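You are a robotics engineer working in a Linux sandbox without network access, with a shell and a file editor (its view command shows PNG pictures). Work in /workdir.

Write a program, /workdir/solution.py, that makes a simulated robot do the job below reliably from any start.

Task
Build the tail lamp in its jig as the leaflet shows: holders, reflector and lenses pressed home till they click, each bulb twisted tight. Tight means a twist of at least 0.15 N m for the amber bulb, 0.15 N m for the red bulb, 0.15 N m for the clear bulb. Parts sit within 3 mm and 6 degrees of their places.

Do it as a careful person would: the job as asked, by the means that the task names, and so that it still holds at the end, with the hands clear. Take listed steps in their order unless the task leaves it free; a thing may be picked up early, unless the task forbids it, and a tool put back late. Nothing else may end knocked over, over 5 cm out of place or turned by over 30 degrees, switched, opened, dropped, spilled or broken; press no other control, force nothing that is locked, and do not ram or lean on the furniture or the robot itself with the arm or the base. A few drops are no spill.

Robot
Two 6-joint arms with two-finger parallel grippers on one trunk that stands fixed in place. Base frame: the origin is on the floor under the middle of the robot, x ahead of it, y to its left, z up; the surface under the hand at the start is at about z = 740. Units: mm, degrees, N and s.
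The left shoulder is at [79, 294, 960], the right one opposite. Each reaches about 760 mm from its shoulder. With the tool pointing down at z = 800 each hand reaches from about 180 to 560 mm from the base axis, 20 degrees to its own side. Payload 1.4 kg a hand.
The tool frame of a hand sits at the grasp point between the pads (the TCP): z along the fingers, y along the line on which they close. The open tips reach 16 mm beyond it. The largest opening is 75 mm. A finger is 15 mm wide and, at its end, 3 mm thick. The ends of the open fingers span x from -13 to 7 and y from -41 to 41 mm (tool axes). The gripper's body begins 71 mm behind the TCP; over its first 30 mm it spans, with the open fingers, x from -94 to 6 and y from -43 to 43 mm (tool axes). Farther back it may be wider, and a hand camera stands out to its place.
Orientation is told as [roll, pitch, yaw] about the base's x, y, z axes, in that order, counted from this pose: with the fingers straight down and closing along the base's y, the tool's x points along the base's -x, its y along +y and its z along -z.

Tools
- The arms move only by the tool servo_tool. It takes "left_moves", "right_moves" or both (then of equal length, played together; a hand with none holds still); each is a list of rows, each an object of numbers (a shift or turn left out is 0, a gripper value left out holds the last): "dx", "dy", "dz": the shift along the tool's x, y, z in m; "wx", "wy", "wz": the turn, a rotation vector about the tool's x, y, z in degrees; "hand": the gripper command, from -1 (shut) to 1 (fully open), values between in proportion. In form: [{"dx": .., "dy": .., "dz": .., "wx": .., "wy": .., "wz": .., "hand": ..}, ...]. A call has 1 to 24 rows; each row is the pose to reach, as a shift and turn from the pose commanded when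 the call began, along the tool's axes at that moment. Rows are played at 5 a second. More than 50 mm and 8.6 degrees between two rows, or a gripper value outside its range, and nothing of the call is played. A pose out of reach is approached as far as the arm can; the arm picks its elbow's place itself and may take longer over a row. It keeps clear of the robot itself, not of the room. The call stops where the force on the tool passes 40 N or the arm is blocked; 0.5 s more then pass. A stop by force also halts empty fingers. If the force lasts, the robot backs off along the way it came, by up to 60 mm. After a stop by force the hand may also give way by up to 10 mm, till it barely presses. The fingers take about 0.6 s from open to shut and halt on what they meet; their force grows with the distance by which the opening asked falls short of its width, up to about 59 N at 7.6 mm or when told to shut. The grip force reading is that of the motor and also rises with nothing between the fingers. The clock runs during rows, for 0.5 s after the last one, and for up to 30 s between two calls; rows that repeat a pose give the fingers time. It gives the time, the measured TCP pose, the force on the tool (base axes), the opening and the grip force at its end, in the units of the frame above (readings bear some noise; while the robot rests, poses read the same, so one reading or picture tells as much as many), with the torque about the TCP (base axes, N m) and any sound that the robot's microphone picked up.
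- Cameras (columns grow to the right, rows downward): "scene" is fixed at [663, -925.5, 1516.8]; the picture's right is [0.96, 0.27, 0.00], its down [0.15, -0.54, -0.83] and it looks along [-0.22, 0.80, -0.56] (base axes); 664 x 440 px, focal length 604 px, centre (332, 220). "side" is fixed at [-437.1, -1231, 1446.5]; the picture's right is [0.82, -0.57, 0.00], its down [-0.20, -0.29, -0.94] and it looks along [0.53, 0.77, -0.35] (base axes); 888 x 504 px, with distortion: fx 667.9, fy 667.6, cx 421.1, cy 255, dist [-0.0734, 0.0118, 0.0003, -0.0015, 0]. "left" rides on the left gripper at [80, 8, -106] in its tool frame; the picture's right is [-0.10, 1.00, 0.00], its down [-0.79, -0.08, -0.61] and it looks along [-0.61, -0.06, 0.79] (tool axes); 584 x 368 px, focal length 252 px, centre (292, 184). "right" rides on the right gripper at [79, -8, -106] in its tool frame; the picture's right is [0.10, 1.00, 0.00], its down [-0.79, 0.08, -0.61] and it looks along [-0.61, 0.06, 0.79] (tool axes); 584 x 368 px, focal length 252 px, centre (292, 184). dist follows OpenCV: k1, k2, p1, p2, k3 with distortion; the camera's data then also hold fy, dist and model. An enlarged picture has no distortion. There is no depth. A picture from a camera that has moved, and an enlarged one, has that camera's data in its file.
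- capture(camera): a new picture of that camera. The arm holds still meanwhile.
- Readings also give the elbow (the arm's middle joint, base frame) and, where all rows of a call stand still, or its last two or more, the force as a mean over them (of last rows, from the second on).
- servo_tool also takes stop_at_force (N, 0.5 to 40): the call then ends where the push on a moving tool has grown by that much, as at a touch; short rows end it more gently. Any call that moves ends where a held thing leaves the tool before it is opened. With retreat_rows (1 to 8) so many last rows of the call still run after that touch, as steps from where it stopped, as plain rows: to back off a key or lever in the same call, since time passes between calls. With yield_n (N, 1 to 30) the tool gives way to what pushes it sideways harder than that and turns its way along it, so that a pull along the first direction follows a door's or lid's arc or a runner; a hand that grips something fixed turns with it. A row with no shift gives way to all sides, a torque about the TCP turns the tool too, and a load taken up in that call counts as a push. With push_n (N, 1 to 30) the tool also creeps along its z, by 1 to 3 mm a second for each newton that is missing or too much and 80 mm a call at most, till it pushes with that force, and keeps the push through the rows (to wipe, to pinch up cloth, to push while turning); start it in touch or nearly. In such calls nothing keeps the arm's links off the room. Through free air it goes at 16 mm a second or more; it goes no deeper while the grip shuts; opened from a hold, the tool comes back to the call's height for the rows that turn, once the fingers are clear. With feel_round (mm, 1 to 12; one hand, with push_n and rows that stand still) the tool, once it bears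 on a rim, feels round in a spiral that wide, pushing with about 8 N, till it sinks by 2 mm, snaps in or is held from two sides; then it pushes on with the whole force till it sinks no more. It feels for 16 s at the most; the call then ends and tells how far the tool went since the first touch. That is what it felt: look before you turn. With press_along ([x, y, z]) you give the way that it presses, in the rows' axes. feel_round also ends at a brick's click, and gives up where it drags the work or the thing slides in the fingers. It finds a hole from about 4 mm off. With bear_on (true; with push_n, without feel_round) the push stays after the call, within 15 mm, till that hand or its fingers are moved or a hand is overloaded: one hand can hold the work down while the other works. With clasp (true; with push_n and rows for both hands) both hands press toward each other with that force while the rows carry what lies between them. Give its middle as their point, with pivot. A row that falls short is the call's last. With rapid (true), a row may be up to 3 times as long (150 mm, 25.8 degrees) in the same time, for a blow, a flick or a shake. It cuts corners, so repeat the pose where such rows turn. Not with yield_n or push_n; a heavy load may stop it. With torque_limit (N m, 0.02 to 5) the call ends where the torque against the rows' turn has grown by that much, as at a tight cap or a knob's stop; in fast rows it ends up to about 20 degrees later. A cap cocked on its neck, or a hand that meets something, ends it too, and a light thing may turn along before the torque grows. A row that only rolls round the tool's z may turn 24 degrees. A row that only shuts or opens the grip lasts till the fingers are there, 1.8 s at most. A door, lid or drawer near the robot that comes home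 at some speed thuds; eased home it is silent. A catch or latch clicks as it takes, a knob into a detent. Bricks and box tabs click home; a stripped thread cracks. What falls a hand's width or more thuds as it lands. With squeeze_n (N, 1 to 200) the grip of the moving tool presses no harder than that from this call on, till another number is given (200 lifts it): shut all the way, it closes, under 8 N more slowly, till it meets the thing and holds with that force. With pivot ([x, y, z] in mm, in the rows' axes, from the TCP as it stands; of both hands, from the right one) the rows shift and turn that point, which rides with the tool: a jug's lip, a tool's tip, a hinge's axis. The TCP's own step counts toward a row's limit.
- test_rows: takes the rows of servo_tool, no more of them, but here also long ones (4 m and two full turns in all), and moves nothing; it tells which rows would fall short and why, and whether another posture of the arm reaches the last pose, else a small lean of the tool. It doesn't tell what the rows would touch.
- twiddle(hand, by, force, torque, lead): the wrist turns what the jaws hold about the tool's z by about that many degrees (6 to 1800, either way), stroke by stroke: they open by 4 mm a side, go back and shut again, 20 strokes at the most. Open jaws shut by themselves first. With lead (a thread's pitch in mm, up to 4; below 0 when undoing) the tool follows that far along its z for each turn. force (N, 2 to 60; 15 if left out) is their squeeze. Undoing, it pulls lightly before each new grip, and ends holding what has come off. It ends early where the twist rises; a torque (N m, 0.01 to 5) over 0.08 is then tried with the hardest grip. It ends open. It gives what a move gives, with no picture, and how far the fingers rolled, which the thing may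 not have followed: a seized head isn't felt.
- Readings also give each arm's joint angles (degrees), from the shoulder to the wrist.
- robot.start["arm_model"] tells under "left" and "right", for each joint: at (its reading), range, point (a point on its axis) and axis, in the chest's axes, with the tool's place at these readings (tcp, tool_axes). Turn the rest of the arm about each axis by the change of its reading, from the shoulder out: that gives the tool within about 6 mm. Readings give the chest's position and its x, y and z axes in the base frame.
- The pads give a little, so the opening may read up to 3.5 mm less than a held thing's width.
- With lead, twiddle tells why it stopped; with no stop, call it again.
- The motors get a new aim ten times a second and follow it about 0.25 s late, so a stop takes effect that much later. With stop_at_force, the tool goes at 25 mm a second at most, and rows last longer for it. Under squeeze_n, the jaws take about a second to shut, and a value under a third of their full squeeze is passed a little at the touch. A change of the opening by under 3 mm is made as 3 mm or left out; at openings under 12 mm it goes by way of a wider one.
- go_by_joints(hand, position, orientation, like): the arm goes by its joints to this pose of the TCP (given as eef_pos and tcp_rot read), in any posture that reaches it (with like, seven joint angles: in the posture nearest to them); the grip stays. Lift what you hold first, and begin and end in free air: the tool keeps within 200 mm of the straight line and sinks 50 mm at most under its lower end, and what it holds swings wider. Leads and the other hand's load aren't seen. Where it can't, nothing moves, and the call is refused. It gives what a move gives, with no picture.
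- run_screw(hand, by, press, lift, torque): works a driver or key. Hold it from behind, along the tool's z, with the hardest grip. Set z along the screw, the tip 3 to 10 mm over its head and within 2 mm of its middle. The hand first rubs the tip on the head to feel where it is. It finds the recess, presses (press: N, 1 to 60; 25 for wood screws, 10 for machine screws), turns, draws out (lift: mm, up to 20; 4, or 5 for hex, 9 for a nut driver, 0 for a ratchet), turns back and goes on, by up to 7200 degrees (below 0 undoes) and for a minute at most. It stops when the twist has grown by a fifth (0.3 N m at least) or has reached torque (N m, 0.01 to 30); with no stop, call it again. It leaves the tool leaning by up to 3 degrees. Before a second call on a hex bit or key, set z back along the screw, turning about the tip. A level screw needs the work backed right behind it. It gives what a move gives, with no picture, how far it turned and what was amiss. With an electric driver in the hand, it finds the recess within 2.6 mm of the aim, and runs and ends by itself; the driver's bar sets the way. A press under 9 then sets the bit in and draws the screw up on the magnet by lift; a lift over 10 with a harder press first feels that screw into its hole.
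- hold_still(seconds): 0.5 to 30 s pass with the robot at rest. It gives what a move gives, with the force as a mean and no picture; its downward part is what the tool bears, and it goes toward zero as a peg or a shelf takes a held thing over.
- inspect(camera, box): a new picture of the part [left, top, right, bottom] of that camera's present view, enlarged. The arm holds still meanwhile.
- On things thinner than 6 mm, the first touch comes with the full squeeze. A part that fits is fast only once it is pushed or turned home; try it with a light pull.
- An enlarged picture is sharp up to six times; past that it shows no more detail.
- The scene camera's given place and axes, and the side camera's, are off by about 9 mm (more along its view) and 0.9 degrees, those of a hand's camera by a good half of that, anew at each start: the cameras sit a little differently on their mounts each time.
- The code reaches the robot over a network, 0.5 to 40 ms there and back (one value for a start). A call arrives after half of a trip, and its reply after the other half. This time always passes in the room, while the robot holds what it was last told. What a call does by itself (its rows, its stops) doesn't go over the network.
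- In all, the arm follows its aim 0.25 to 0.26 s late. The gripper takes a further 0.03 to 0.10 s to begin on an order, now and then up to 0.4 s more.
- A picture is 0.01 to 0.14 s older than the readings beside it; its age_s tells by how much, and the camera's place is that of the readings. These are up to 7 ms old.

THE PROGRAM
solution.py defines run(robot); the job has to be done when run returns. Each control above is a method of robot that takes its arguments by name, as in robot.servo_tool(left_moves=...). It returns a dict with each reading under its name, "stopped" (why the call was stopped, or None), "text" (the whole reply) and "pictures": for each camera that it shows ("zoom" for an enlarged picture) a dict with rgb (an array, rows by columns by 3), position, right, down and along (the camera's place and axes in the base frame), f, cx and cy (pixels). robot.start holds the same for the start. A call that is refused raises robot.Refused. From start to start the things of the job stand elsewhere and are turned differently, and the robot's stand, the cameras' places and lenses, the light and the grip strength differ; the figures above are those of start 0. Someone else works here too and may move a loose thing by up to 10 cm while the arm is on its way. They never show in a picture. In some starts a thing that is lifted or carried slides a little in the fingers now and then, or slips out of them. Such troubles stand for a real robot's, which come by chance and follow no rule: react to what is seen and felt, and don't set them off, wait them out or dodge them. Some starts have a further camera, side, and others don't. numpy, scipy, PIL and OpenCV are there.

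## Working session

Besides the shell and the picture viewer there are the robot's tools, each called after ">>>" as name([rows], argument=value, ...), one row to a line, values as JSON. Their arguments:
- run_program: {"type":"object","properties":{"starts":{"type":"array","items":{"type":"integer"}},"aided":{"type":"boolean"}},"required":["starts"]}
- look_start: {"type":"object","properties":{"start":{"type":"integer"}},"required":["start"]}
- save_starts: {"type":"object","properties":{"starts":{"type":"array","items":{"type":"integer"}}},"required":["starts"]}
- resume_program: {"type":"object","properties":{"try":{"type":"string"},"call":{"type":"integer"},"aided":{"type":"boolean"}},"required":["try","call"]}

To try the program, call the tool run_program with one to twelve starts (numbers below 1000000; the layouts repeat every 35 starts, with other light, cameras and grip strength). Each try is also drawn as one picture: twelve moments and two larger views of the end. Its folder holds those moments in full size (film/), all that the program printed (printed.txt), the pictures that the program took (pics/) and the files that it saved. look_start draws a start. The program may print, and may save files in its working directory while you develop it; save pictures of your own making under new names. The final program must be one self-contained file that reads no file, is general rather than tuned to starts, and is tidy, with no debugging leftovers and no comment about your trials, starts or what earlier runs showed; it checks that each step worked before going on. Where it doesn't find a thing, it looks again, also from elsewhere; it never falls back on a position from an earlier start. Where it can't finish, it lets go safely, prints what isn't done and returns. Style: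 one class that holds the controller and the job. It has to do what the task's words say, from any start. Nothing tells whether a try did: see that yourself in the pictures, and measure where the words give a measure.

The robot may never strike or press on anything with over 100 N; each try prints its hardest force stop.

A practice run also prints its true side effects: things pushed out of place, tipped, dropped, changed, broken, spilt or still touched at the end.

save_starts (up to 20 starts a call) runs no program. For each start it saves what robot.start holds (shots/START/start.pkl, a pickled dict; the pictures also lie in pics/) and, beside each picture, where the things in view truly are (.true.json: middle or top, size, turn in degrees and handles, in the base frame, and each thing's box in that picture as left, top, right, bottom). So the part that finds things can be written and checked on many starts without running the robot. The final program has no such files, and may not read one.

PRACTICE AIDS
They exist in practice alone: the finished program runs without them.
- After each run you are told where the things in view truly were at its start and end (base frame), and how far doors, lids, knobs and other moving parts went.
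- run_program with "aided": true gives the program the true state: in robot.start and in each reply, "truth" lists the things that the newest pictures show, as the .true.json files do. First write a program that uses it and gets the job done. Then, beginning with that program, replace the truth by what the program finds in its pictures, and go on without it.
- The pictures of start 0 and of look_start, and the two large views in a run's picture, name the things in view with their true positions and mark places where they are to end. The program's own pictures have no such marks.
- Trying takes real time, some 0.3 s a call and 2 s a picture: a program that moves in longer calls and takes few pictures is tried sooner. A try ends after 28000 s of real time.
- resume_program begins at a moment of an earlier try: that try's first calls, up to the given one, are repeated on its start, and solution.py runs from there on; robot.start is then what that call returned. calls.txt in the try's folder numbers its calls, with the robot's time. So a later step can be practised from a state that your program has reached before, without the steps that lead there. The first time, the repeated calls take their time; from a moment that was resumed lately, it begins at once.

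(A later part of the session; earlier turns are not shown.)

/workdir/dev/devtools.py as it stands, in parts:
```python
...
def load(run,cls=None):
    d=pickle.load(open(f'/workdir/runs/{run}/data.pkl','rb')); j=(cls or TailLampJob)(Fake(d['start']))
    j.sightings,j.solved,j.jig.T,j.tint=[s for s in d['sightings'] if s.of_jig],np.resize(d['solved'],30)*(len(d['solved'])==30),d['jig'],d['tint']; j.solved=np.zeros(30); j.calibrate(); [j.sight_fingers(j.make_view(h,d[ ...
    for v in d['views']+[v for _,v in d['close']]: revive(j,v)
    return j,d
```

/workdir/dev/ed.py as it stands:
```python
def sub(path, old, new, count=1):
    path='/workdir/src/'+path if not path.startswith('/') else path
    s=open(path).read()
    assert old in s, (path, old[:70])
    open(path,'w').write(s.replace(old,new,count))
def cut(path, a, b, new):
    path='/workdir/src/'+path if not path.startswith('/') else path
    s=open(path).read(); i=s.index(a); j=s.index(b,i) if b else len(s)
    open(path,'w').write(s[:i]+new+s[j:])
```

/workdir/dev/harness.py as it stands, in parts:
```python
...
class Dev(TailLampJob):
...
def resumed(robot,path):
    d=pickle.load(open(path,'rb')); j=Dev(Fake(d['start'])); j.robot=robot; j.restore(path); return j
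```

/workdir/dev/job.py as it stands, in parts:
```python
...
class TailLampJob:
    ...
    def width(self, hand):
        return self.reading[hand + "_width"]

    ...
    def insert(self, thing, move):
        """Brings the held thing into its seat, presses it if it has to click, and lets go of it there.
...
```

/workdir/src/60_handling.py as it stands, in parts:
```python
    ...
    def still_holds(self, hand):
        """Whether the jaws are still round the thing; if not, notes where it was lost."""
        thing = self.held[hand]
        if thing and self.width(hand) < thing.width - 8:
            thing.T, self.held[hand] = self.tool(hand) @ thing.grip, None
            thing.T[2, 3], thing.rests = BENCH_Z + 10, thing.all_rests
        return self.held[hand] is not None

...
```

```bash
cd /workdir; sed -n '/#380 /,/#440 /p' runs/064_start2119/log.txt | cut -c1-210 | grep -v "refit jig"
```

```text
  #380 t515 l9  at[355.4 303.1 838.9] F[-0.7  0.8  0.7] M-0.02 w74.9 g0 
 wayup q0.96 -> q0.96 z[0. 0. 1.] {376: [2.3, 0.2]}
 accept amber lens True q0.96 at[336.2 295.3 765.7] tilt0 err[-2.8  1.3 -2.3] ttilt0 #381
= locate amber lens -> True #381 t515
 plan amber lens left lean0 cost0.0 final=True skew0 to[446.9 137.8 811.3]
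  #383 t518 l12  at[336.3 295.7 843.8] F[1.8 0.3 0.1] M0.0 w74.9 g0 
 refit amber lens q0.98 found0.99 col0.99 n294 d[ 1.6 -0.  -0.5] rot[-0.3  0.2  0. ] #384 true[339.0, 294.0, 768.0] tilt0 mine[337.8 295.3 765.2]
  #385 t520 l4 stop12 at[336.4 297.4 813.2] F[ 0.2 -0.8  1. ] M0.01 w67.0 g0 
  #386 t522 l7 stop10 at[336.8 297.5 783.4] F[ 0.1  0.1 -0.7] M0.0 w67.0 g0 
 lower left0.6 None
  #387 t524 l1 sque16.0 at[337.  297.4 782.7] F[-0.1 -0.1  3.3] M-0.01 w55.6 g15 
  #388 t525 l3  at[336.7 297.4 843.4] F[ 0.4 -0.2 -0.9] M-0.02 w46.7 g0 stopped in row 3 (left hand): the held thing left the tool; the commanded pose is now the measured one
= pick amber lens -> False #388 t525
 plan amber lens left lean0 cost0.0 final=True skew0 to[446.9 137.8 811.3]
  #390 t528 l12  at[352.1 295.5 846.6] F[-0.9 -0.2  0.1] M-0.01 w74.6 g0 
 wayup q0.98 -> q0.98 z[ 0. -0.  1.] {368: [2.3, 0.2]}
 accept amber lens True q0.98 at[349.5 294.8 766.2] tilt0 err[-2.5  2.8 -1.8] ttilt0 #391
= locate amber lens -> True #391 t528
 plan amber lens left lean0 cost0.0 final=True skew0 to[446.9 137.8 811.3]
  #393 t530 l6  at[349.1 294.  844.1] F[ 1.  -0.2 -1. ] M0.0 w74.6 g0 
 refit amber lens q0.98 found0.99 col0.99 n294 d[ 1.9 -0.5 -1. ] rot[ 0.4 -0.1 -0.2] #394 true[352.0, 292.0, 768.0] tilt0 mine[351.4 294.3 765.2]
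  #395 t533 l4 stop12 at[349.  294.1 812.2] F[-0.8  0.4  0.3] M-0.02 w68.6 g0 
  #396 t534 l7 stop10 at[350.  293.7 782.3] F[ 0.1 -0.6  0.5] M-0.02 w68.6 g0 
 lower left-0.3 None
  #397 t536 l1 sque16.0 at[349.7 293.9 781.1] F[-2.   0.  -0.3] M-0.02 w55.6 g15 
  #398 t538 l3  at[348.4 293.6 842.2] F[ 0.8  0.7 -1.1] M-0.01 w46.4 g0 stopped in row 3 (left hand): the held thing left the tool; the commanded pose is now the measured one
= pick amber lens -> False #398 t538
 plan amber lens left lean0 cost0.0 final=True skew0 to[446.9 137.8 811.3]
  #400 t540 l6  at[363.6 295.  846.3] F[-1.3  1.4  0.8] M0.01 w75.0 g0 
 wayup q0.98 -> q0.98 z[0. 0. 1.] {367: [2.1, 0.5]}
 accept amber lens True q0.98 at[366.1 323.9 766.2] tilt1 err[-2.9 -0.1 -1.8] ttilt0 #401
 plan amber lens left lean0 cost0.0 final=True skew0 to[446.9 137.8 811.3]
  #403 t542 l8  at[348.3 323.6 834.4] F[ 1.9 -0.2 -0.5] M-0.05 w75.0 g0 
 wayup q0.99 -> q0.99 z[-0. -0.  1.] {442: [2.2, 1.4]}
 accept amber lens True q0.99 at[368.  326.1 765. ] tilt1 err[-1.   2.1 -3. ] ttilt0 #404
= locate amber lens -> True #404 t542
 plan amber lens left lean0 cost0.0 final=True skew0 to[446.9 137.8 811.3]
  #406 t545 l6  at[366.2 325.  841.3] F[-1.2  0.1  1. ] M-0.01 w75.0 g0 
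 refit amber lens q0.98 found0.99 col0.99 n294 d[-0.4 -0.5  0.3] rot[0.1 0.1 0.1] #407 true[369.0, 324.0, 768.0] tilt0 mine[367.6 325.6 765.3]
  #408 t547 l4 stop12 at[367.  326.2 814. ] F[-0.2 -0.1  1.6] M-0.06 w66.0 g0 
  #409 t548 l7 stop10 at[366.7 326.2 783.2] F[-0.8 -0.3  0.1] M-0.04 w66.0 g0 
 lower left0.5 None
  #410 t550 l1 sque16.0 at[366.5 325.6 782.5] F[-0.7 -0.2  0.8] M-0.02 w55.6 g14 
  #411 t551 l3  at[368.9 326.  841.6] F[ 0.8 -0.8 -0.7] M-0.02 w55.6 g15 
= pick amber lens -> True #411 t551
  #413 t554 l17  at[380.8 307.1 855.4] F[-0.4 -0.8 -0.1] M0.0 w26.0 g0 stopped in row 4 (left hand): the held thing left the tool; the commanded pose is now the measured one
= insert amber lens -> False #413 t554
= install amber lens -> False #413 t554
  #415 t557 l15  at[431.6  61.2 867.8] F[-2.5  1.8 -0.5] M-0.01 w75.0 g0 
 refit housing q0.66 found0.81 col0.81 n907 d[-0.2 -0.6  0.4] rot[ 0.4 -0.2  0. ] #416 true[449.0, 49.0, 760.0] tilt0 mine[446.5  50.8 759.9]
= sight_seated housing -> [ 0.6 -0.1  0.4  0.4 -0.2  0. ] #416 t557
= check_housing  -> True #416 t557
= left_standing amber lens -> False #416 t557
 plan amber lens left lean0 cost0.2 final=True skew0 to[445.4 136.2 811.3]
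  #418 t560 l10  at[399.8 308.8 847.8] F[0.6 0.5 0. ] M0.02 w75.0 g0 
 wayup q0.91 -> q0.91 z[ 1.   0.3 -0. ] {377: [2.6, 0.5]}
 accept amber lens True q0.91 at[420.  336.8 767. ] tilt91 err[-2.   1.8 -1. ] ttilt90 #419
 plan amber lens left lean-90 cost14.8 final=False skew0 to[400.7 286.7 776. ]
  #421 t564 l8  at[400.9 335.9 835. ] F[ 2.2  0.3 -0.1] M0.01 w75.0 g0 
 wayup q0.92 -> q0.92 z[1.  0.3 0. ] {438: [3.7, 0.7]}
 accept amber lens True q0.92 at[421.7 337.4 765. ] tilt90 err[-0.3  2.4 -3. ] ttilt90 #422
= locate amber lens -> True #422 t564
 plan amber lens left lean-90 cost14.8 final=False skew0 to[400.7 286.7 776. ]
  #424 t566 l6  at[416.7 337.1 831.9] F[-1.3 -0.2  0.1] M-0.02 w75.0 g0 
 refit amber lens q0.92 found1.00 col0.92 n224 d[-1.3  0.7  0.7] rot[-0.1  0.2  0.3] #425 true[422.0, 335.0, 768.0] tilt90 mine[420.4 338.  765.7]
  #426 t568 l4 stop12 at[418.2 337.  803.9] F[0.4 0.1 0.8] M-0.01 w66.0 g0 
  #427 t570 l7 stop10 at[418.3 336.7 774.6] F[-0.6 -0.7  0.3] M0.01 w66.0 g0 
 lower left1.0 None
  #428 t572 l1 sque16.0 at[418.5 336.6 774.1] F[-0.7  0.4  0.9] M-0.01 w55.6 g15 
  #429 t573 l3  at[419.7 337.  832.2] F[ 0.9  0.2 -1. ] M-0.01 w55.6 g15 
= pick amber lens -> True #429 t573
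  #431 t577 l17  at[401.1 287.2 835.9] F[-0.3  0.   0.8] M-0.01 w55.6 g15 
 refit amber lens q1.00 found1.00 col1.00 n151 d[ 0.1 -0.2  0.4] rot[ 0.  -0.7 -0.1] #432 true[401.0, 291.0, 830.0] tilt91 mine[401.1 289.4 827.8]
  #433 t580 l5 stop12 at[400.9 287.8 789.3] F[-0.1  0.  -0.5] M-0.01 w55.6 g15 
  #434 t581 l5 stop7 at[400.1 288.5 773.4] F[-1.  -0.4  5.4] M-0.05 w55.6 g15 
 lower left1.1 amber lens
  #435 t582 l2  at[400.2 287.8 774.4] F[ 0.5  0.  -1.7] M0.0 w55.6 g15 
  #436 t583 l1 sque200 at[400.3 288.3 774.4] F[ 0.9  0.3 -1.5] M0.02 w67.6 g0 
  #437 t584 l2  at[403.1 287.8 820. ] F[ 1.  -0.1 -0.7] M-0.01 w67.6 g0 
= set_down amber lens -> None #437 t584
 plan amber lens left lean36 cost7.9 final=True skew0 to[446.9 139.7 810.7]
  #439 t588 l19  at[416.  290.2 834.1] F[ 0.5  0.4 -0.9] M0.02 w74.6 g0 
 wayup q0.94 -> q0.30 z[ 0.  -0.1 -1. ] {372: [0.5, 0.4], 608: [0.4, 0.3]}
 accept amber lens False q0.30 at[397.9 288.8 767.9] tilt174 err[-3.1 -1.2 -0.1] ttilt90 #441
 accept amber lens True q0.99 at[398.6 290.7 765.8] tilt91 err[-2.4  0.7 -2.2] ttilt90 #442
 plan amber lens left lean36 cost7.9 final=True skew0 to[446.9 139.7 810.7]
  #444 t591 l9  at[379.1 292.2 834.8] F[ 1.2 -0.5  0. ] M0.02 w74.6 g0 
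 wayup q0.96 -> q0.30 z[-1.  -0.2  0. ] {442: [0.6, 0.6], 566: [0.7, 0.5]}
 accept amber lens False q0.30 at[397.7 291.8 772.1] tilt89 err[-3.3  1.8  4.1] ttilt90 #446
 accept amber lens True q0.99 at[400.6 291.7 764.7] tilt89 err[-0.4  1.7 -3.3] ttilt90 #447
 plan amber lens left lean36 cost7.7 final=True skew0 to[446.9 139.7 810.7]
  #449 t594 l9  at[385.7 279.6 830.7] F[-1.6  0.7  0. ] M-0.06 w74.6 g0 
 wayup q0.94 -> q0.94 z[-0.2  1.   0. ] {457: [3.4, 0.6]}
 accept amber lens True q0.94 at[400.3 290.4 764.6] tilt90 err[-0.7  0.4 -3.4] ttilt90 #450
= locate amber lens -> True #450 t594
 plan amber lens left lean36 cost7.8 final=True skew0 to[446.9 139.7 810.7]
  #452 t600 l24  at[396.  306.1 828.9] F[ 0.8 -0.4 -0.2] M-0.02 w74.6 g0 
  #453 t601 l2  at[398.6 306.3 828.4] F[-0.3 -0.8 -0.3] M-0.02 w74.6 g0 
 refit amber lens q0.83 found0.90 col0.92 n204 d[-0.4  1.6 -0. ] rot[-0.5  1.   0.6] #454 true[401.0, 290.0, 768.0] tilt90 mine[399.9 292.  764.6]
  #455 t603 l4 stop12 at[395.7 308.7 796.7] F[-0.3 -1.8  0.7] M0.01 w66.6 g0 
  #456 t605 l7 stop10 at[396.7 308.7 768.5] F[-0.3 -0.6  0.6] M0.03 w66.6 g0 
 lower left0.8 None
  #457 t606 l1 sque16.0 at[396.4 307.8 767.7] F[1.  1.4 1.4] M-0.03 w55.6 g14 
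  #458 t608 l3  at[398.1 308.7 827.4] F[-0.7 -0.5 -1.5] M-0.02 w55.6 g14 
= pick amber lens -> True #458 t608
  #460 t613 l24  at[411.5 173.7 884.4] F[-2.4 -0.2  0.2] M0.0 w55.6 g14 
  #461 t615 l8  at[446.4 140.  884.2] F[ 0.3 -0.7  0. ] M-0.05 w55.6 g14 
  #462 t616 l1 sque50.0 at[447.3 140.  883.8] F[-1.4  0.8 -1.4] M-0.03 w55.1 g48 
 refit amber lens q0.86 found1.00 col0.86 n139 d[0.  0.4 0.7] rot[-0.1  1.8 -0.1] #463 true[448.0, 136.0, 870.0] tilt1 mine[447.4 136.6 868.6]
 lineup amber lens est[-0.1  1.1 73.4] tilt1 err[ 1.3  0.1 -2.8] ttilt1 #463
  #464 t617 l2 stop12 at[447.2 140.  882. ] F[-1.1  0.6  0.4] M0.03 w55.1 g49 
  #465 t620 l6 stop12 at[447.1 139.6 822.2] F[-0.7 -0.6  0.7] M0.01 w55.1 g48 
 refit amber lens q0.72 found1.00 col0.72 n136 d[0.1 0.2 0.9] rot[-0.   1.1 -0.1] #466 true[448.0, 136.0, 809.0] tilt1 mine[447.3 135.7 807.3]
 lineup amber lens est[-0.6  1.  12. ] tilt0 err[ 0.7 -0.  -3.2] ttilt1 #466
  #467 t622 l2 stop12 at[447.3 138.5 819.1] F[-1.   0.4  0.3] M-0.03 w55.1 g49 
  #468 t623 l4 stop10 at[447.3 138.5 808.9] F[0.1 1.5 4.8] M0.03 w55.1 g49 
 lower left3.4 amber lens
  #469 t624 l2  at[447.4 139.9 807.4] F[-1.2  0.   5.3] M-0.02 w55.1 g49 
  #470 t625 l2  at[446.9 139.8 805.6] F[-0.8  4.4 16. ] M-0.06 w55.1 g49 
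  #471 t626 l2  at[446.9 140.3 804.1] F[ 0.   2.  19.6] M0.0 w55.1 g49 heard: snap
  #472 t627 l2  at[447.8 139.  808.5] F[ 0.8 -0.5 -0.3] M0.02 w55.1 g48 
  #473 t628 l1 sque200 at[447.6 139.1 808.4] F[-0.4  0.2 -0.8] M-0.04 w63.1 g0 
  #474 t628 l2  at[449.5 138.1 852.4] F[ 0.1  0.  -0.9] M0.01 w63.1 g0 
= insert amber lens -> True #474 t628
  #476 t634 l24  at[429.3  64.2 871.9] F[-2.7  1.8 -1.2] M0.0 w75.0 g0 
  #477 t636 l7  at[432.3  62.4 870.4] F[-3.5  2.1 -0.6] M0.0 w75.0 g0 
 refit housing q0.66 found0.82 col0.81 n733 d[-0.5 -0.8 -0. ] rot[ 0.6 -0.4  0. ] #478 true[448.0, 49.0, 760.0] tilt0 mine[446.3  50.6 759.7]
= sight_seated housing -> [ 0.9 -0.3 -0.   0.6 -0.4  0. ] #478 t636
= check_housing  -> True #478 t636
= install amber lens -> True #478 t636
= left_standing red lens -> False #478 t636
 plan red lens left lean-36 cost6.2 final=True skew0 to[446.6  80.  808.9]
  #480 t640 l12  at[587.9 350.  857.5] F[-0.4 -0.6 -0.2] M0.04 w75.0 g0 
 wayup q0.95 -> q0.95 z[-0. -0.  1.] {464: [2.3, 0.9]}
 accept red lens True q0.95 at[631.8 349.  766.5] tilt1 err[ 0.8 -0.  -1.5] ttilt0 #481
= locate red lens -> True #481 t640
 plan red lens left lean-36 cost6.2 final=True skew0 to[446.6  80.  808.9]
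  #483 t642 l6  at[626.4 344.6 842.9] F[ 4.   0.9 -1.1] M0.01 w75.0 g0 
 refit red lens q0.95 found0.96 col0.99 n232 d[ 0.5 -0.7  0.2] rot[-0.  -1.5  0.3] #484 true[631.0, 349.0, 768.0] tilt0 mine[632.4 348.3 766.6]
  #485 t644 l4 stop12 at[625.6 346.  810.9] F[-2.9  0.4  1.2] M-0.03 w67.0 g0 
  #486 t646 l7 stop10 at[626.8 345.4 782.8] F[0.4 0.2 0.2] M-0.03 w67.0 g0 
 lower left1.3 None
  #487 t648 l1 sque16.0 at[626.8 345.6 782. ] F[ 0.3 -0.5  4.3] M-0.04 w55.6 g14 
  #488 t649 l3  at[628.3 346.3 841.3] F[-0.3 -0.6 -1.8] M0.0 w55.6 g14 
= pick red lens -> True #488 t649
  #490 t654 l23  at[447.6  80.3 880.1] F[ 0.  -0.3  0. ] M0.04 w55.6 g14 
  #491 t655 l1 sque50.0 at[447.1  79.4 879. ] F[-1.2  0.1 -0.4] M0.01 w55.1 g48 
 refit red lens q0.66 found0.94 col0.70 n175 d[-0.2 -4.6 -2.9] rot[0.  4.7 0.2] #492 true[448.0, 68.0, 863.0] tilt7 mine[447.   69.3 860.7]
 lineup red lens est[ 0.1 -4.1 68.4] tilt5 err[ 0.2  0.9 -0.8] ttilt7 #492
  #493 t657 l2 stop12 at[448.2  87.  882.4] F[ 1.5 -0.4  0.3] M0.03 w55.1 g48 
  #494 t660 l6 stop12 at[448.4  86.3 822.5] F[-0.5 -1.2  0.6] M-0.02 w55.1 g48 
 refit red lens q0.22 found1.00 col0.22 n85 d[-0.2 -4.  -2.5] rot[ 0.1  4.9 -0.1] #495 true[448.0, 71.0, 808.0] tilt1 mine[448.1  74.8 805.5]
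 lineup red lens est[-0.5  0.4 14.5] tilt1 err[-0.4  2.4  0.3] ttilt1 #495
  #496 t661 l2 stop12 at[447.9  84.8 816.9] F[ 0.5 -0.4  0.7] M-0.02 w55.1 g48 
  #497 t663 l4 stop10 at[447.6  85.8 810.1] F[-1.1  2.7  4.1] M-0.1 w55.1 g49 stopped in row 4 (left hand): FORCE
  #498 t664 l3 stop10 at[447.8  85.9 809.9] F[-1.6  3.2  5.1] M-0.12 w55.1 g49 stopped in row 3 (left hand): FORCE
 lower left6.5 red lens
  #499 t665 l2  at[447.2  87.2 807.3] F[-0.3  4.6 17.7] M-0.17 w55.1 g48 
  #500 t666 l2  at[446.9  87.4 806. ] F[-4.5  8.1 19. ] M0.03 w55.1 g49 heard: snap
  #501 t667 l2  at[447.8  86.1 809.4] F[-0.8  4.9  1.7] M-0.01 w55.1 g48 
  #502 t668 l1 sque200 at[447.4  85.8 809.4] F[ 0.1 -0.6 -0.2] M0.0 w63.1 g0 
  #503 t669 l2  at[449.7  84.1 852. ] F[ 0.2 -0.1 -0.6] M-0.03 w63.1 g0 
= insert red lens -> True #503 t669
  #505 t674 l18  at[434.4  60.8 867.1] F[-1.9 -0.1 -0.1] M-0.03 w75.0 g0 
 refit housing q0.62 found0.87 col0.72 n609 d[ 0.1 -0.7 -0. ] rot[ 0.6 -0.5 -0.1] #506 true[449.0, 49.0, 760.0] tilt0 mine[446.4  50.2 759.8]
= sight_seated housing -> [ 0.8  0.2 -0.   0.6 -0.5 -0.1] #506 t674
= check_housing  -> True #506 t674
= install red lens -> True #506 t674
= left_standing clear lens -> False #506 t674
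 plan clear lens left lean-12 cost0.6 final=True skew0 to[446.7  15.2 810.8]
  #508 t677 l12  at[505.2 388.2 837.6] F[2.2 0.9 0.9] M-0.03 w75.0 g0 
 wayup q0.91 -> q0.91 z[-0.  0.  1.] {400: [2.2, 0.4]}
 accept clear lens True q0.91 at[511.9 386.6 766.9] tilt1 err[-0.1 -0.4 -1.1] ttilt0 #509
= locate clear lens -> True #509 t677
 plan clear lens left lean-12 cost0.6 final=True skew0 to[446.7  15.2 810.8]
  #511 t679 l4  at[509.7 386.8 842.2] F[ 3.7  0.2 -0.6] M0.0 w75.0 g0 
 refit clear lens q0.90 found0.94 col0.95 n294 d[0.1 0.4 0.2] rot[-0.3 -0.9 -0. ] #512 true[512.0, 387.0, 768.0] tilt0 mine[512.  387.  767.1]
  #513 t681 l4 stop12 at[507.8 387.3 814.5] F[-0.6  0.   0.1] M0.01 w67.0 g0 
  #514 t683 l7 stop10 at[508.1 386.7 784.9] F[-1.  -0.4  0.2] M-0.01 w67.0 g0 
 lower left1.0 None
  #515 t685 l1 sque16.0 at[509.4 386.3 783.9] F[-1.6 -0.1 -0.2] M-0.01 w55.6 g14 
  #516 t686 l3  at[510.6 386.3 842.8] F[-0.1  0.2 -1. ] M0.02 w55.6 g15 
= pick clear lens -> True #516 t686
  #518 t691 l24  at[443.5  13.7 882.3] F[ 2.8 -2.   0. ] M0.02 w55.6 g14 
  #519 t692 l1  at[443.5  13.7 882.4] F[ 2.4 -1.2  0.1] M0.0 w55.6 g14 
  #520 t693 l1 sque50.0 at[444.   14.3 882.8] F[ 3.2 -2.5 -0.1] M0.01 w55.2 g48 
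 refit clear lens q0.63 found0.83 col0.76 n186 d[ 0.1  0.2 -0.1] rot[ 0.1  0.9 -0.1] #521 true[444.0, 9.0, 865.0] tilt2 mine[443.8  12.2 865.6]
 lineup clear lens est[-4.3 -1.  71. ] tilt1 err[ 0.5  1.  -0.2] ttilt2 #521
  #522 t695 l2 stop12 at[448.7  16.4 883.9] F[ 2.8 -1.6  0.7] M0.01 w55.2 g48 
  #523 t698 l6 stop12 at[449.   16.4 824.7] F[-0.8  0.2  0.2] M-0.01 w55.2 g48 
 refit clear lens q0.64 found0.98 col0.65 n108 d[ 0.1  0.4 -0.3] rot[ 0.3 -0.3 -0. ] #524 true[450.0, 11.0, 808.0] tilt1 mine[449.1  14.1 807.7]
 lineup clear lens est[ 0.6 -0.  14.9] tilt3 err[-0.6 -0.   0.7] ttilt1 #524
  #525 t700 l2 stop12 at[448.9  16.3 817.9] F[-2.7  1.1 -0.5] M-0.02 w55.2 g48 
  #526 t701 l4 stop10 at[448.8  16.3 812.5] F[-0.4  0.5  3.2] M-0.01 w55.2 g48 stopped in row 4 (left hand): FORCE
  #527 t702 l3 stop10 at[448.5  15.8 812.4] F[-0.4  0.9  3.7] M0.03 w55.2 g48 stopped in row 3 (left hand): FORCE
 lower left7.1 clear lens
  #528 t703 l2  at[447.6  16.  810.3] F[-0.9  0.8 12.2] M-0.02 w55.2 g48 
  #529 t704 l2  at[447.8  16.6 808.5] F[-2.1  2.8 17.7] M-0.06 w55.2 g48 heard: snap
  #530 t705 l2  at[448.2  15.9 811.4] F[-2.   0.4  1.8] M0.01 w55.2 g48 
  #531 t706 l1 sque200 at[447.8  15.4 811.3] F[-0.5  0.8  0.2] M0.0 w62.2 g0 
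  #532 t707 l2  at[449.8  14.3 852.3] F[ 0.4  0.1 -1.1] M-0.03 w62.2 g0 
= insert clear lens -> True #532 t707
  #534 t710 l11  at[431.8  62.1 867.2] F[-2.9  1.5  0. ] M0.01 w75.0 g0 
 refit housing q0.66 found0.94 col0.70 n510 d[ 0.9  0.1 -0.3] rot[ 0.7 -0.4 -0. ] #535 true[450.0, 50.0, 760.0] tilt0 mine[448.2  52.7 759.4]
= sight_seated housing -> [ 0.   1.  -0.3  0.7 -0.4 -0. ] #535 t710
= check_housing  -> True #535 t710
= install clear lens -> True #535 t710
  #537 t714 l17  at[263.3 328.4 994.9] F[ 1.8 -0.5 -0.9] M0.02 w75.0 g0 
  #539 t716 r2  at[ 265.3 -331.3  995.3] F[-0.3 -0.7 -0.6] M0.0 w74.9 g0 
END taillamphousing:0 greenH:1 blueH:0 yellowH:0 amberbulb:1 redbulb:0 clearbulb:0 redreflector:0 amberlens:0 redlens:0 clearlens:0
```

```bash
cd /workdir; ls runs/064_start2119/st; grep -h -E " w(5[4-8]|4[4-7]|2[4-9]|3[01])\.[0-9] g[0-4] " runs/0[56]*/log.txt | grep -v "sque200" | grep -E "stop|left the" | grep -v "stop12\|stop10" | cut -c1-200 | head; cat > solution.py <<'E'
import sys
sys.path.insert(0,'/workdir/dev')
from harness import *
import job
def run(robot):
    job.LIGHT_SQUEEZE=50
    j=resumed(robot,'/workdir/runs/064_start2119/st/378.pkl'); Dev.survey=lambda s:True; j.run()
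E
```

```text
110.pkl
140.pkl
167.pkl
194.pkl
239.pkl
284.pkl
347.pkl
376.pkl
416.pkl
478.pkl
506.pkl
64.pkl
  #158 t220 r2  at[497.4  39.9 830.2] F[-0.1 -0.1 -1.5] M-0.04 w29.9 g0 stops so far: 1, the hardest at 40 N
  #185 t256 r7  at[500.3 -24.5 832.3] F[-0.2 -0.2 -0.4] M-0.02 w30.4 g0 stops so far: 1, the hardest at 40 N
  #219 t295 r2  at[503.3 -86.8 830.9] F[ 0.9 -0.8 -1.4] M0.08 w29.7 g0 stops so far: 1, the hardest at 40 N
  #250 t336 l15  at[500.2  33.4 848. ] F[ 0.1 -0.5  0.6] M-0.02 w55.4 g0 stops so far: 1, the hardest at 40 N
  #294 t397 r24  at[449.9 -60.7 870.8] F[-1.5 -0.1 -0.4] M-0.03 w55.9 g0 stops so far: 1, the hardest at 40 N
  #295 t400 r11  at[499.9 -28.4 853.6] F[-2.9 -1.  -0.5] M-0.06 w55.9 g0 stops so far: 1, the hardest at 40 N
  #364 t494 r24  at[ 499.9 -100.8  864. ] F[-3.2 -1.8  0. ] M-0.01 w55.7 g0 stops so far: 1, the hardest at 40 N
  #365 t497 r10  at[500.5 -91.1 850.3] F[ 0.1  0.7 -0.4] M-0.02 w55.7 g0 stops so far: 1, the hardest at 40 N
  #388 t525 l3  at[336.7 297.4 843.4] F[ 0.4 -0.2 -0.9] M-0.02 w46.7 g0 stopped in row 3 (left hand): the held thing left the tool; the commanded pose is now the measured one
  #398 t538 l3  at[348.4 293.6 842.2] F[ 0.8  0.7 -1.1] M-0.01 w46.4 g0 stopped in row 3 (left hand): the held thing left the tool; the commanded pose is now the measured one
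```

```bash
cd /workdir; sed -i 's/378.pkl/376.pkl/' solution.py
```

```text
(no output)
```

>>> resume_program(try="064_start2119", call=376, aided=true)

```text
start 2119: the program ran to its end; ended at 661 s after 123 calls; force stops 0; side effects: none; picture: runs/065_start2119/film.png
truly, at the start (base frame, mm): tail lamp housing middle [302.0, -5.0, 752.0], turned 94.0 degrees; green bulb holder middle [470.0, -315.0, 755.0], turned -97.0 degrees; blue bulb holder middle [535.0, -231.0, 755.0], turned -107.0 degrees; yellow bulb holder middle [335.0, -218.0, 765.0], turned 136.0 degrees; amber bulb middle [385.0, -320.0, 751.0], turned 70.0 degrees; red bulb middle [438.0, -2.0, 759.0], turned -95.0 degrees; clear bulb middle [226.0, -52.0, 751.0], turned 138.0 degrees; red reflector middle [248.0, -168.0, 747.0], turned 170.0 degrees; amber lens middle [339.0, 294.0, 768.0], turned 117.0 degrees; red lens middle [631.0, 349.0, 768.0], turned -67.0 degrees; clear lens middle [512.0, 387.0, 768.0], turned 2.0 degrees; bulb board middle [391.0, -218.0, 751.0], turned -89.0 degrees; orange lead middle [277.0, -505.0, 743.0]; white lead middle [365.0, -505.0, 743.0]
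truly, at the end (base frame, mm): tail lamp housing middle [449.0, 51.0, 760.0], turned -90.0 degrees; green bulb holder middle [449.0, 136.0, 769.0], turned -12.0 degrees; blue bulb holder middle [449.0, 75.0, 769.0], turned -125.0 degrees; yellow bulb holder middle [449.0, 13.0, 769.0], turned 163.0 degrees; amber bulb middle [449.0, 136.0, 793.0], turned 84.0 degrees; red bulb middle [449.0, 74.0, 792.0], turned 128.0 degrees; clear bulb middle [449.0, 13.0, 792.0], turned 97.0 degrees; red reflector middle [448.0, -43.0, 773.0], turned 91.0 degrees; amber lens middle [449.0, 137.0, 795.0], turned 90.0 degrees; red lens middle [449.0, 75.0, 795.0], turned 180.0 degrees; clear lens middle [449.0, 13.0, 795.0], turned -90.0 degrees; bulb board middle [391.0, -218.0, 751.0], turned -89.0 degrees; orange lead middle [277.0, -505.0, 743.0]; white lead middle [365.0, -505.0, 743.0]; green lead middle [453.0, -505.0, 743.0]; orange plug middle [256.0, -603.0, 747.0], turned -180.0 degrees
The tail lamp is built.
```

```bash
cd /workdir; dev/sm.sh 065; grep -E "left the tool|accept .* lens True|= pick" runs/065*/log.txt | cut -c1-150
```

```text
== 065_start2119 The tail lamp is built.
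STOP #388; pick amber lens! #388; STOP #403 
 accept amber lens True q0.97 at[336.3 295.5 765.5] tilt0 err[-2.7  1.5 -2.5] ttilt0 #381
  #388 t524 l3  at[335.  294.7 842. ] F[ 0.3  0.7 -1.1] M0.01 w0.0 g38 stopped in row 3 (left hand): the held thing left the tool; the commanded pose 
= pick amber lens -> False #388 t524
 accept amber lens True q0.93 at[387.8 311.1 766.5] tilt91 err[-3.2  0.1 -1.5] ttilt90 #391
 accept amber lens True q0.93 at[389.9 313.2 764.5] tilt90 err[-1.1  2.2 -3.5] ttilt90 #394
= pick amber lens -> True #401 t539
  #403 t542 l15  at[390.9 289.8 850.9] F[ 1.2  0.2 -0.6] M-0.02 w0.0 g38 stopped in row 8 (left hand): the held thing left the tool; the commanded pos
 accept amber lens True q0.94 at[332.3 240.6 765.6] tilt2 err[-3.7  0.6 -2.4] ttilt0 #406
 accept amber lens True q0.98 at[334.2 240.6 765.6] tilt1 err[-1.8  0.6 -2.4] ttilt0 #409
= pick amber lens -> True #416 t558
 accept red lens True q0.96 at[631.6 349.  766.3] tilt1 err[ 0.6 -0.  -1.7] ttilt0 #438
= pick red lens -> True #445 t591
 accept clear lens True q0.85 at[512.  387.2 767.1] tilt1 err[ 0.   0.2 -0.9] ttilt0 #467
= pick clear lens -> True #474 t628
```

```bash
cd /workdir/dev; python3 - <<'E'
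from ed import sub
sub('60_handling.py','''        if thing and self.width(hand) < thing.width - 8:
''','''        if thing and (self.width(hand) < thing.width - 8 or self.reading[hand + "_grip_force"] < 3):
''')
E
cd ..; ls runs/064_start2123/pics | head -8; grep -n -E "^= |lineup (green|amber)|SLID" runs/064_start2123/log.txt | cut -c1-150 | grep -v "locate\|left_standing\|sight_seated\|check_housing" | sed -n 1,70p
```

```text
000_left.json
000_left.png
000_right.json
000_right.png
000_scene.json
000_scene.png
000_side.json
000_side.png
75:= survey  -> True #64 t78
77:= clear_jig  -> True #64 t78
92:= pick housing -> True #77 t111
133:= insert housing -> True #108 t145
139:= install housing -> True #111 t148
154:= pick green holder -> True #123 t166
158: lineup green holder est[-3.1 -0.1 44. ] tilt1 err[-0.4 -1.1 -1.7] ttilt1 #126
163: lineup green holder est[ 1.   0.6 18.1] tilt1 err[-0.2 -0.4 -1.6] ttilt1 #129
175:= insert green holder -> True #139 t182
181:= install green holder -> True #142 t185
196:= pick blue holder -> True #152 t199
218:= insert blue holder -> True #169 t219
224:= install blue holder -> True #172 t221
238:= pick yellow holder -> True #182 t236
258:= insert yellow holder -> True #197 t254
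264:= install yellow holder -> True #200 t256
281:= pick amber bulb -> True #213 t272
289:= set_down amber bulb -> None #220 t283
302:= pick amber bulb -> True #230 t298
307: lineup amber bulb est[-3.9  1.5 41.4] tilt1 err[-1.2 -1.5 -0.8] ttilt3 #234
312: lineup amber bulb est[ 2.   0.5 18.5] tilt1 err[-1.3 -0.5 -0.7] ttilt3 #237
322:= caught  -> False #244 t315
325:= insert amber bulb -> False #246 t318
326:= install amber bulb -> False #246 t318
336:= set_down amber bulb -> None #254 t331
356:= pick amber bulb -> True #268 t352
361: lineup amber bulb est[-1.6  2.2 38.6] tilt1 err[-0.9 -0.8 -0.6] ttilt1 #272
366: lineup amber bulb est[-0.3  0.1 17.3] tilt1 err[ 0.4  0.1 -1. ] ttilt2 #275
373:= insert amber bulb -> True #280 t367
374:= overhead amber bulb -> ('left', -18, 75, np.float64(4.1)) #280 t367
392:= overhead amber bulb -> ('left', -18, 75, np.float64(4.1)) #296 t390
412:= tighten amber bulb -> True #313 t411
418:= install amber bulb -> True #316 t413
433:= pick red bulb -> True #328 t430
443:= set_down red bulb -> None #337 t444
456:= pick red bulb -> True #347 t458
475:= insert red bulb -> True #361 t477
476:= overhead red bulb -> ('left', -30, 90, np.float64(5.3)) #361 t477
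492:= overhead red bulb -> ('left', -30, 90, np.float64(5.3)) #375 t498
512:= tighten red bulb -> True #392 t518
518:= install red bulb -> True #395 t520
533:= pick clear bulb -> True #407 t540
542:= set_down clear bulb -> None #415 t551
555:= pick clear bulb -> True #425 t566
567: SLID clear bulb [-5.5 -0.8  3.6 -0.2  5.3  0.3] #434
583:= insert clear bulb -> True #444 t592
584:= overhead clear bulb -> ('right', -30, 90, np.float64(5.3)) #444 t592
600:= overhead clear bulb -> ('right', -30, 90, np.float64(5.3)) #457 t611
619:= tighten clear bulb -> True #473 t630
625:= install clear bulb -> True #476 t633
640:= pick reflector -> False #487 t647
657:= pick reflector -> True #501 t667
677:= insert reflector -> True #516 t682
683:= install reflector -> True #519 t687
699:= pick amber lens -> True #531 t704
706: SLID amber lens [  1.3   0.4 -20.1   0.9   3.3   0.4] #537
708: lineup amber lens est[-1.7  3.8 83.3] tilt4 err[ 2.1 -0.2 -2.9] ttilt3 #537
713: lineup amber lens est[ 0.7 -0.6 13.5] tilt1 err[ 0.4  0.4 -1.7] ttilt1 #540
724:= insert amber lens -> True #549 t729
730:= install amber lens -> True #552 t734
745:= pick red lens -> True #562 t747
792:= insert red lens -> True #597 t800
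798:= install red lens -> True #600 t804
818:= pick clear lens -> True #616 t827
845:= insert clear lens -> True #638 t867
851:= install clear lens -> True #641 t870
```

```bash
cd /workdir; python3 - <<'E'
import pickle,glob,os,sys
sys.path.insert(0,'dev')
from harness import *
for f in sorted(glob.glob('runs/064_start2123/st/*.pkl'),key=lambda f:int(os.path.basename(f)[:-4])):
    d=pickle.load(open(f,'rb')); t=d.get('truth') or {}
    print(os.path.basename(f),{k:(t[k]['centre'],t[k]['tilt']) for k in t if k in('green bulb holder','amber bulb','tail lamp housing')})
E
sed -n 366,418p runs/064_start2123/log.txt | cut -c1-190; rm -f log.txt
```

```text
64.pkl {}
111.pkl {}
142.pkl {}
172.pkl {}
200.pkl {}
257.pkl {}
316.pkl {}
395.pkl {}
476.pkl {}
519.pkl {}
552.pkl {}
600.pkl {}
 lineup amber bulb est[-0.3  0.1 17.3] tilt1 err[ 0.4  0.1 -1. ] ttilt2 #275
  #276 t363 r2 stop12 at[543.6  81.4 823.7] F[-0.9 -0.6  0.4] M0.02 w23.8 g55 
  #277 t365 r5 stop10 at[543.6  81.6 807.4] F[-5.8 -2.8  6.3] M0.01 w23.8 g54 
 lower left4.0 amber bulb
  #278 t366 r2  at[544.1  81.2 809.3] F[1.2 1.9 1.6] M0.01 w23.8 g55 
  #279 t366 r1 sque200 at[544.1  80.5 809. ] F[-1.1  0.3  0.4] M-0.01 w35.8 g0 
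  #280 t367 r2  at[545.9  83.9 854.9] F[-1.   0.4 -1.4] M0.05 w35.8 g0 
= insert amber bulb -> True #280 t367
= overhead amber bulb -> ('left', -18, 75, np.float64(4.1)) #280 t367
  #282 t371 r16  at[ 268.6 -332.6  992.7] F[ 0.8  1.2 -0.2] M-0.01 w35.8 g0 
  #284 t376 l19  at[544.2  87.2 851.1] F[-2.8  1.2  0.5] M0.01 w55.6 g0 
 refit jig q0.64 found0.78 col0.82 n760 d[-0.3  0.5 -2.5] rot[-0.8  0.2  0.1] #285 
 refit amber bulb q0.61 found0.97 col0.63 n115 d[0.6 1.3 0.4] rot[-0.7 -0.3 -0.5] #285 true[552.0, 88.0, 794.0] tilt4 mine[549.6  88.1 793. ]
= sight_seated amber bulb -> [-1.2  0.4  0.4 -0.7 -0.3 -0.1] #285 t376
  #286 t377 l2 stop12 at[545.6  89.1 838. ] F[-1.8  0.2 -0.5] M0.02 w36.7 g0 
  #287 t378 l2 stop12 at[546.9  87.  842. ] F[ 0.9 -1.5 -0.5] M0.03 w36.7 g0 
  #288 t381 l8 stop10 at[547.6  85.1 813.3] F[-2.4  1.9  0.7] M0.03 w36.7 g0 
 lower left2.7 None
  #289 t382 l2 stop12 at[545.8  88.5 809.2] F[ 3.4 -2.3 -0.3] M0.02 w36.7 g0 
  #290 t383 l1 sque50.0 at[545.8  88.7 811.5] F[ 0.4 -0.2 -1.2] M0.04 w23.9 g55 
  #291 t384 l2  at[544.5  89.7 807.8] F[ 1.3 -1.9  6.2] M-0.04 w23.9 g55 
  #292 t384 l2  at[543.1  89.9 803.7] F[-2.7 -0.3 18.6] M0.02 w23.9 g55 
  #293 t388 l14 torq0.18 at[544.2  94.  803.3] F[ 0.6  0.8 19.3] M0.09 w23.9 g55 
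  #294 t389 l2  at[546.6  91.9 806.4] F[-3.3  1.4  2.6] M0.04 w23.9 g55 
  #295 t390 l1 sque200 at[543.4  93.5 802. ] F[ 1.9 -1.2  0.1] M-0.02 w35.8 g0 
  #296 t390 l2  at[548.8  91.6 849.9] F[ 0.7 -0.5 -0.4] M0.02 w35.8 g0 
= overhead amber bulb -> ('left', -18, 75, np.float64(4.1)) #296 t390
  #298 t394 l12  at[544.4  87.6 852.5] F[-3.4  2.2 -0.9] M0.0 w54.9 g0 
 refit jig q0.66 found0.81 col0.82 n758 d[-0.8  0.2 -2.2] rot[-0.9  0.5  0.1] #299 
 refit amber bulb q0.61 found0.97 col0.63 n117 d[-0.3 -1.3 -0.7] rot[0.6 3.2 0.2] #299 true[551.0, 85.0, 793.0] tilt3 mine[548.2  85.  792.6]
= sight_seated amber bulb -> [-0.  -0.1 -0.6  0.6  3.2 -0.1] #299 t394
  #300 t395 l2 stop12 at[544.   83.1 840.1] F[ 0.9  0.6 -0.3] M-0.03 w35.8 g0 
  #301 t398 l8 stop10 at[545.3  83.4 811.1] F[-0.7 -0.3  0.7] M-0.05 w35.8 g0 
 lower left1.0 None
  #302 t399 l1 sque50.0 at[545.3  83.7 810.2] F[-4.5  2.1  0.2] M-0.02 w23.8 g55 
  #303 t400 l2  at[545.3  85.7 807.9] F[-3.8  1.8  9.7] M-0.02 w23.8 g55 
  #304 t400 l2  at[544.3  85.9 805.7] F[-1.5  0.1 22. ] M0.01 w23.8 g55 
  #305 t404 l14 torq0.18 at[544.5  85.8 809.2] F[0.3 1.3 6.1] M-0.01 w23.8 g55 stopped in row 7 (left hand): the torque grew by the amount asked; the commanded pose is now the measured one
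  #306 t404 l2  at[542.6  85.9 805. ] F[-3.1  2.1 22.5] M-0.03 w23.8 g55 
  #307 t406 l2  at[542.6  86.1 805.2] F[-0.7  0.6 21.3] M0.04 w23.8 g54 
  #308 t406 l2  at[542.8  86.8 805.4] F[-0.5  1.2 20.1] M0.17 w23.8 g55 
  #309 t407 l2  at[543.   86.7 805.7] F[-1.8  1.1 19.8] M0.19 w23.8 g56 
  #310 t408 l2  at[543.2  87.4 805.8] F[-1.1  0.  19.7] M0.24 w23.8 g55 
  #311 t409 l2  at[544.2  86.6 809.6] F[0.2 1.  2.7] M0.2 w23.8 g55 
  #312 t410 l1 sque200 at[541.3  88.  806.8] F[-0.4 -0.4 -0.1] M0.04 w35.6 g0 
  #313 t411 l2  at[546.4  86.  846.9] F[ 0.6  0.1 -0.8] M0.02 w35.6 g0 
= tighten amber bulb -> True #313 t411
  #315 t413 l5  at[503.2  24.  865. ] F[-3.3  2.3 -0.2] M0.03 w74.7 g0 
 refit jig q0.35 found0.96 col0.36 n469 d[ 0.6  0.8 -1.1] rot[-0.5 -0.7  0.1] #316 
 refit housing q0.54 found0.65 col0.83 n823 d[ 0.7 -0.7  0.5] rot[-0.3  0.   0. ] #316 true[550.0, -1.0, 760.0] tilt0 mine[550.2   0.4 758.9]
= sight_seated housing -> [ 0.7  0.7  0.5 -0.3  0.   0. ] #316 t413
= check_housing  -> True #316 t413
= install amber bulb -> True #316 t413
```

```bash
cd /workdir; grep -h END runs/*/log.txt | tr ' ' '\n' | grep -E "bulb|H:" | sed 's/.*://' | sort -n | uniq -c; python3 - <<'E'
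import json,glob
f=glob.glob('/workdir/shots/*/pics/*.true.json')[0]
d=json.load(open(f)); print(type(d)); print(json.dumps(d if isinstance(d,list) else d)[:900])
E
cat > solution.py <<'E'
def run(robot):
    r=robot.capture(camera='scene')
    print([(t['name'],t['centre'],t.get('tilt')) for t in r['truth'] if t['name'] in ('green bulb holder','amber bulb','tail lamp housing')])
E
```

```text
     88 0
     14 1
      4 2
      2 4
<class 'dict'>
{"time_s": 0.0, "things": [{"name": "tail lamp housing", "centre": [339.0, 69.0, 752.0], "size": [236.0, 58.0, 24.0], "yaw": 99.0, "tilt": 0, "foot_top_z": [740.0, 764.0], "box": [331, 284, 413, 321]}, {"name": "green bulb holder", "centre": [273.0, -183.0, 755.0], "size": [32.0, 32.0, 30.0], "yaw": 47.0, "tilt": 0, "foot_top_z": [740.0, 770.0]}, {"name": "blue bulb holder", "centre": [486.0, -95.0, 763.0], "size": [32.0, 32.0, 30.0], "yaw": -174.0, "tilt": 0, "foot_top_z": [748.0, 778.0], "box": [465, 294, 483, 314]}, {"name": "yellow bulb holder", "centre": [307.0, -372.0, 755.0], "size": [32.0, 32.0, 30.0], "yaw": -9.0, "tilt": 0, "foot_top_z": [740.0, 770.0], "box": [469, 359, 492, 386]}, {"name": "amber bulb", "centre": [619.0, -266.0, 751.0], "size": [26.0, 26.0, 47.0], "yaw": -56.0, "tilt": 81, "foot_top_z": [732.0, 769.0], "box": [578, 315, 604, 330]}, {"name": "red bulb", "centr
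```

>>> resume_program(try="064_start2123", call=316, aided=true)

```text
start 2123: the program ran to its end; ended at 413 s after 1 calls; force stops 0; side effects: none; picture: runs/066_start2123/film.png
truly, at the start (base frame, mm): tail lamp housing middle [385.0, -64.0, 752.0], turned -91.0 degrees; green bulb holder middle [662.0, -77.0, 755.0], turned 58.0 degrees; blue bulb holder middle [400.0, -336.0, 765.0], turned -2.0 degrees; yellow bulb holder middle [342.0, -335.0, 755.0], turned 91.0 degrees; amber bulb middle [640.0, -277.0, 751.0], turned 81.0 degrees; red bulb middle [475.0, -416.0, 751.0], turned 85.0 degrees; clear bulb middle [464.0, -53.0, 751.0], turned -148.0 degrees; red reflector middle [632.0, -204.0, 747.0], turned -117.0 degrees; amber lens middle [429.0, 330.0, 768.0], turned -104.0 degrees; red lens middle [584.0, 214.0, 768.0], turned -94.0 degrees; clear lens middle [444.0, 144.0, 768.0], turned 105.0 degrees; orange lead middle [377.0, -555.0, 743.0]; orange plug middle [356.0, -653.0, 747.0], turned -180.0 degrees; orange plug middle [398.0, -653.0, 747.0], turned 180.0 degrees; white lead middle [465.0, -555.0, 743.0]; white plug middle [444.0, -653.0, 747.0], turned -180.0 degrees
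truly, at the end (base frame, mm): tail lamp housing middle [550.0, -1.0, 760.0], turned -90.0 degrees; green bulb holder middle [550.0, 85.0, 770.0], turned 33.0 degrees; blue bulb holder middle [550.0, 23.0, 769.0], turned 1.0 degrees; yellow bulb holder middle [550.0, -39.0, 769.0], turned 135.0 degrees; amber bulb middle [550.0, 83.0, 793.0], turned 125.0 degrees; red bulb middle [475.0, -416.0, 751.0], turned 85.0 degrees; clear bulb middle [464.0, -53.0, 751.0], turned -148.0 degrees; red reflector middle [632.0, -204.0, 747.0], turned -117.0 degrees; amber lens middle [429.0, 330.0, 768.0], turned -104.0 degrees; red lens middle [584.0, 214.0, 768.0], turned -94.0 degrees; clear lens middle [444.0, 144.0, 768.0], turned 105.0 degrees; bulb board middle [484.0, -284.0, 751.0], turned -93.0 degrees; tail lamp leaflet middle [829.0, -80.0, 873.0], turned -88.0 degrees; orange lead middle [377.0, -555.0, 743.0]; white lead middle [465.0, -555.0, 743.0]; orange plug middle [356.0, -653.0, 747.0], turned -180.0 degrees
[('tail lamp housing', [550.0, -1.0, 760.0], 0), ('green bulb holder', [550.0, 85.0, 770.0], 3), ('amber bulb', [550.0, 83.0, 793.0], 3)]
```

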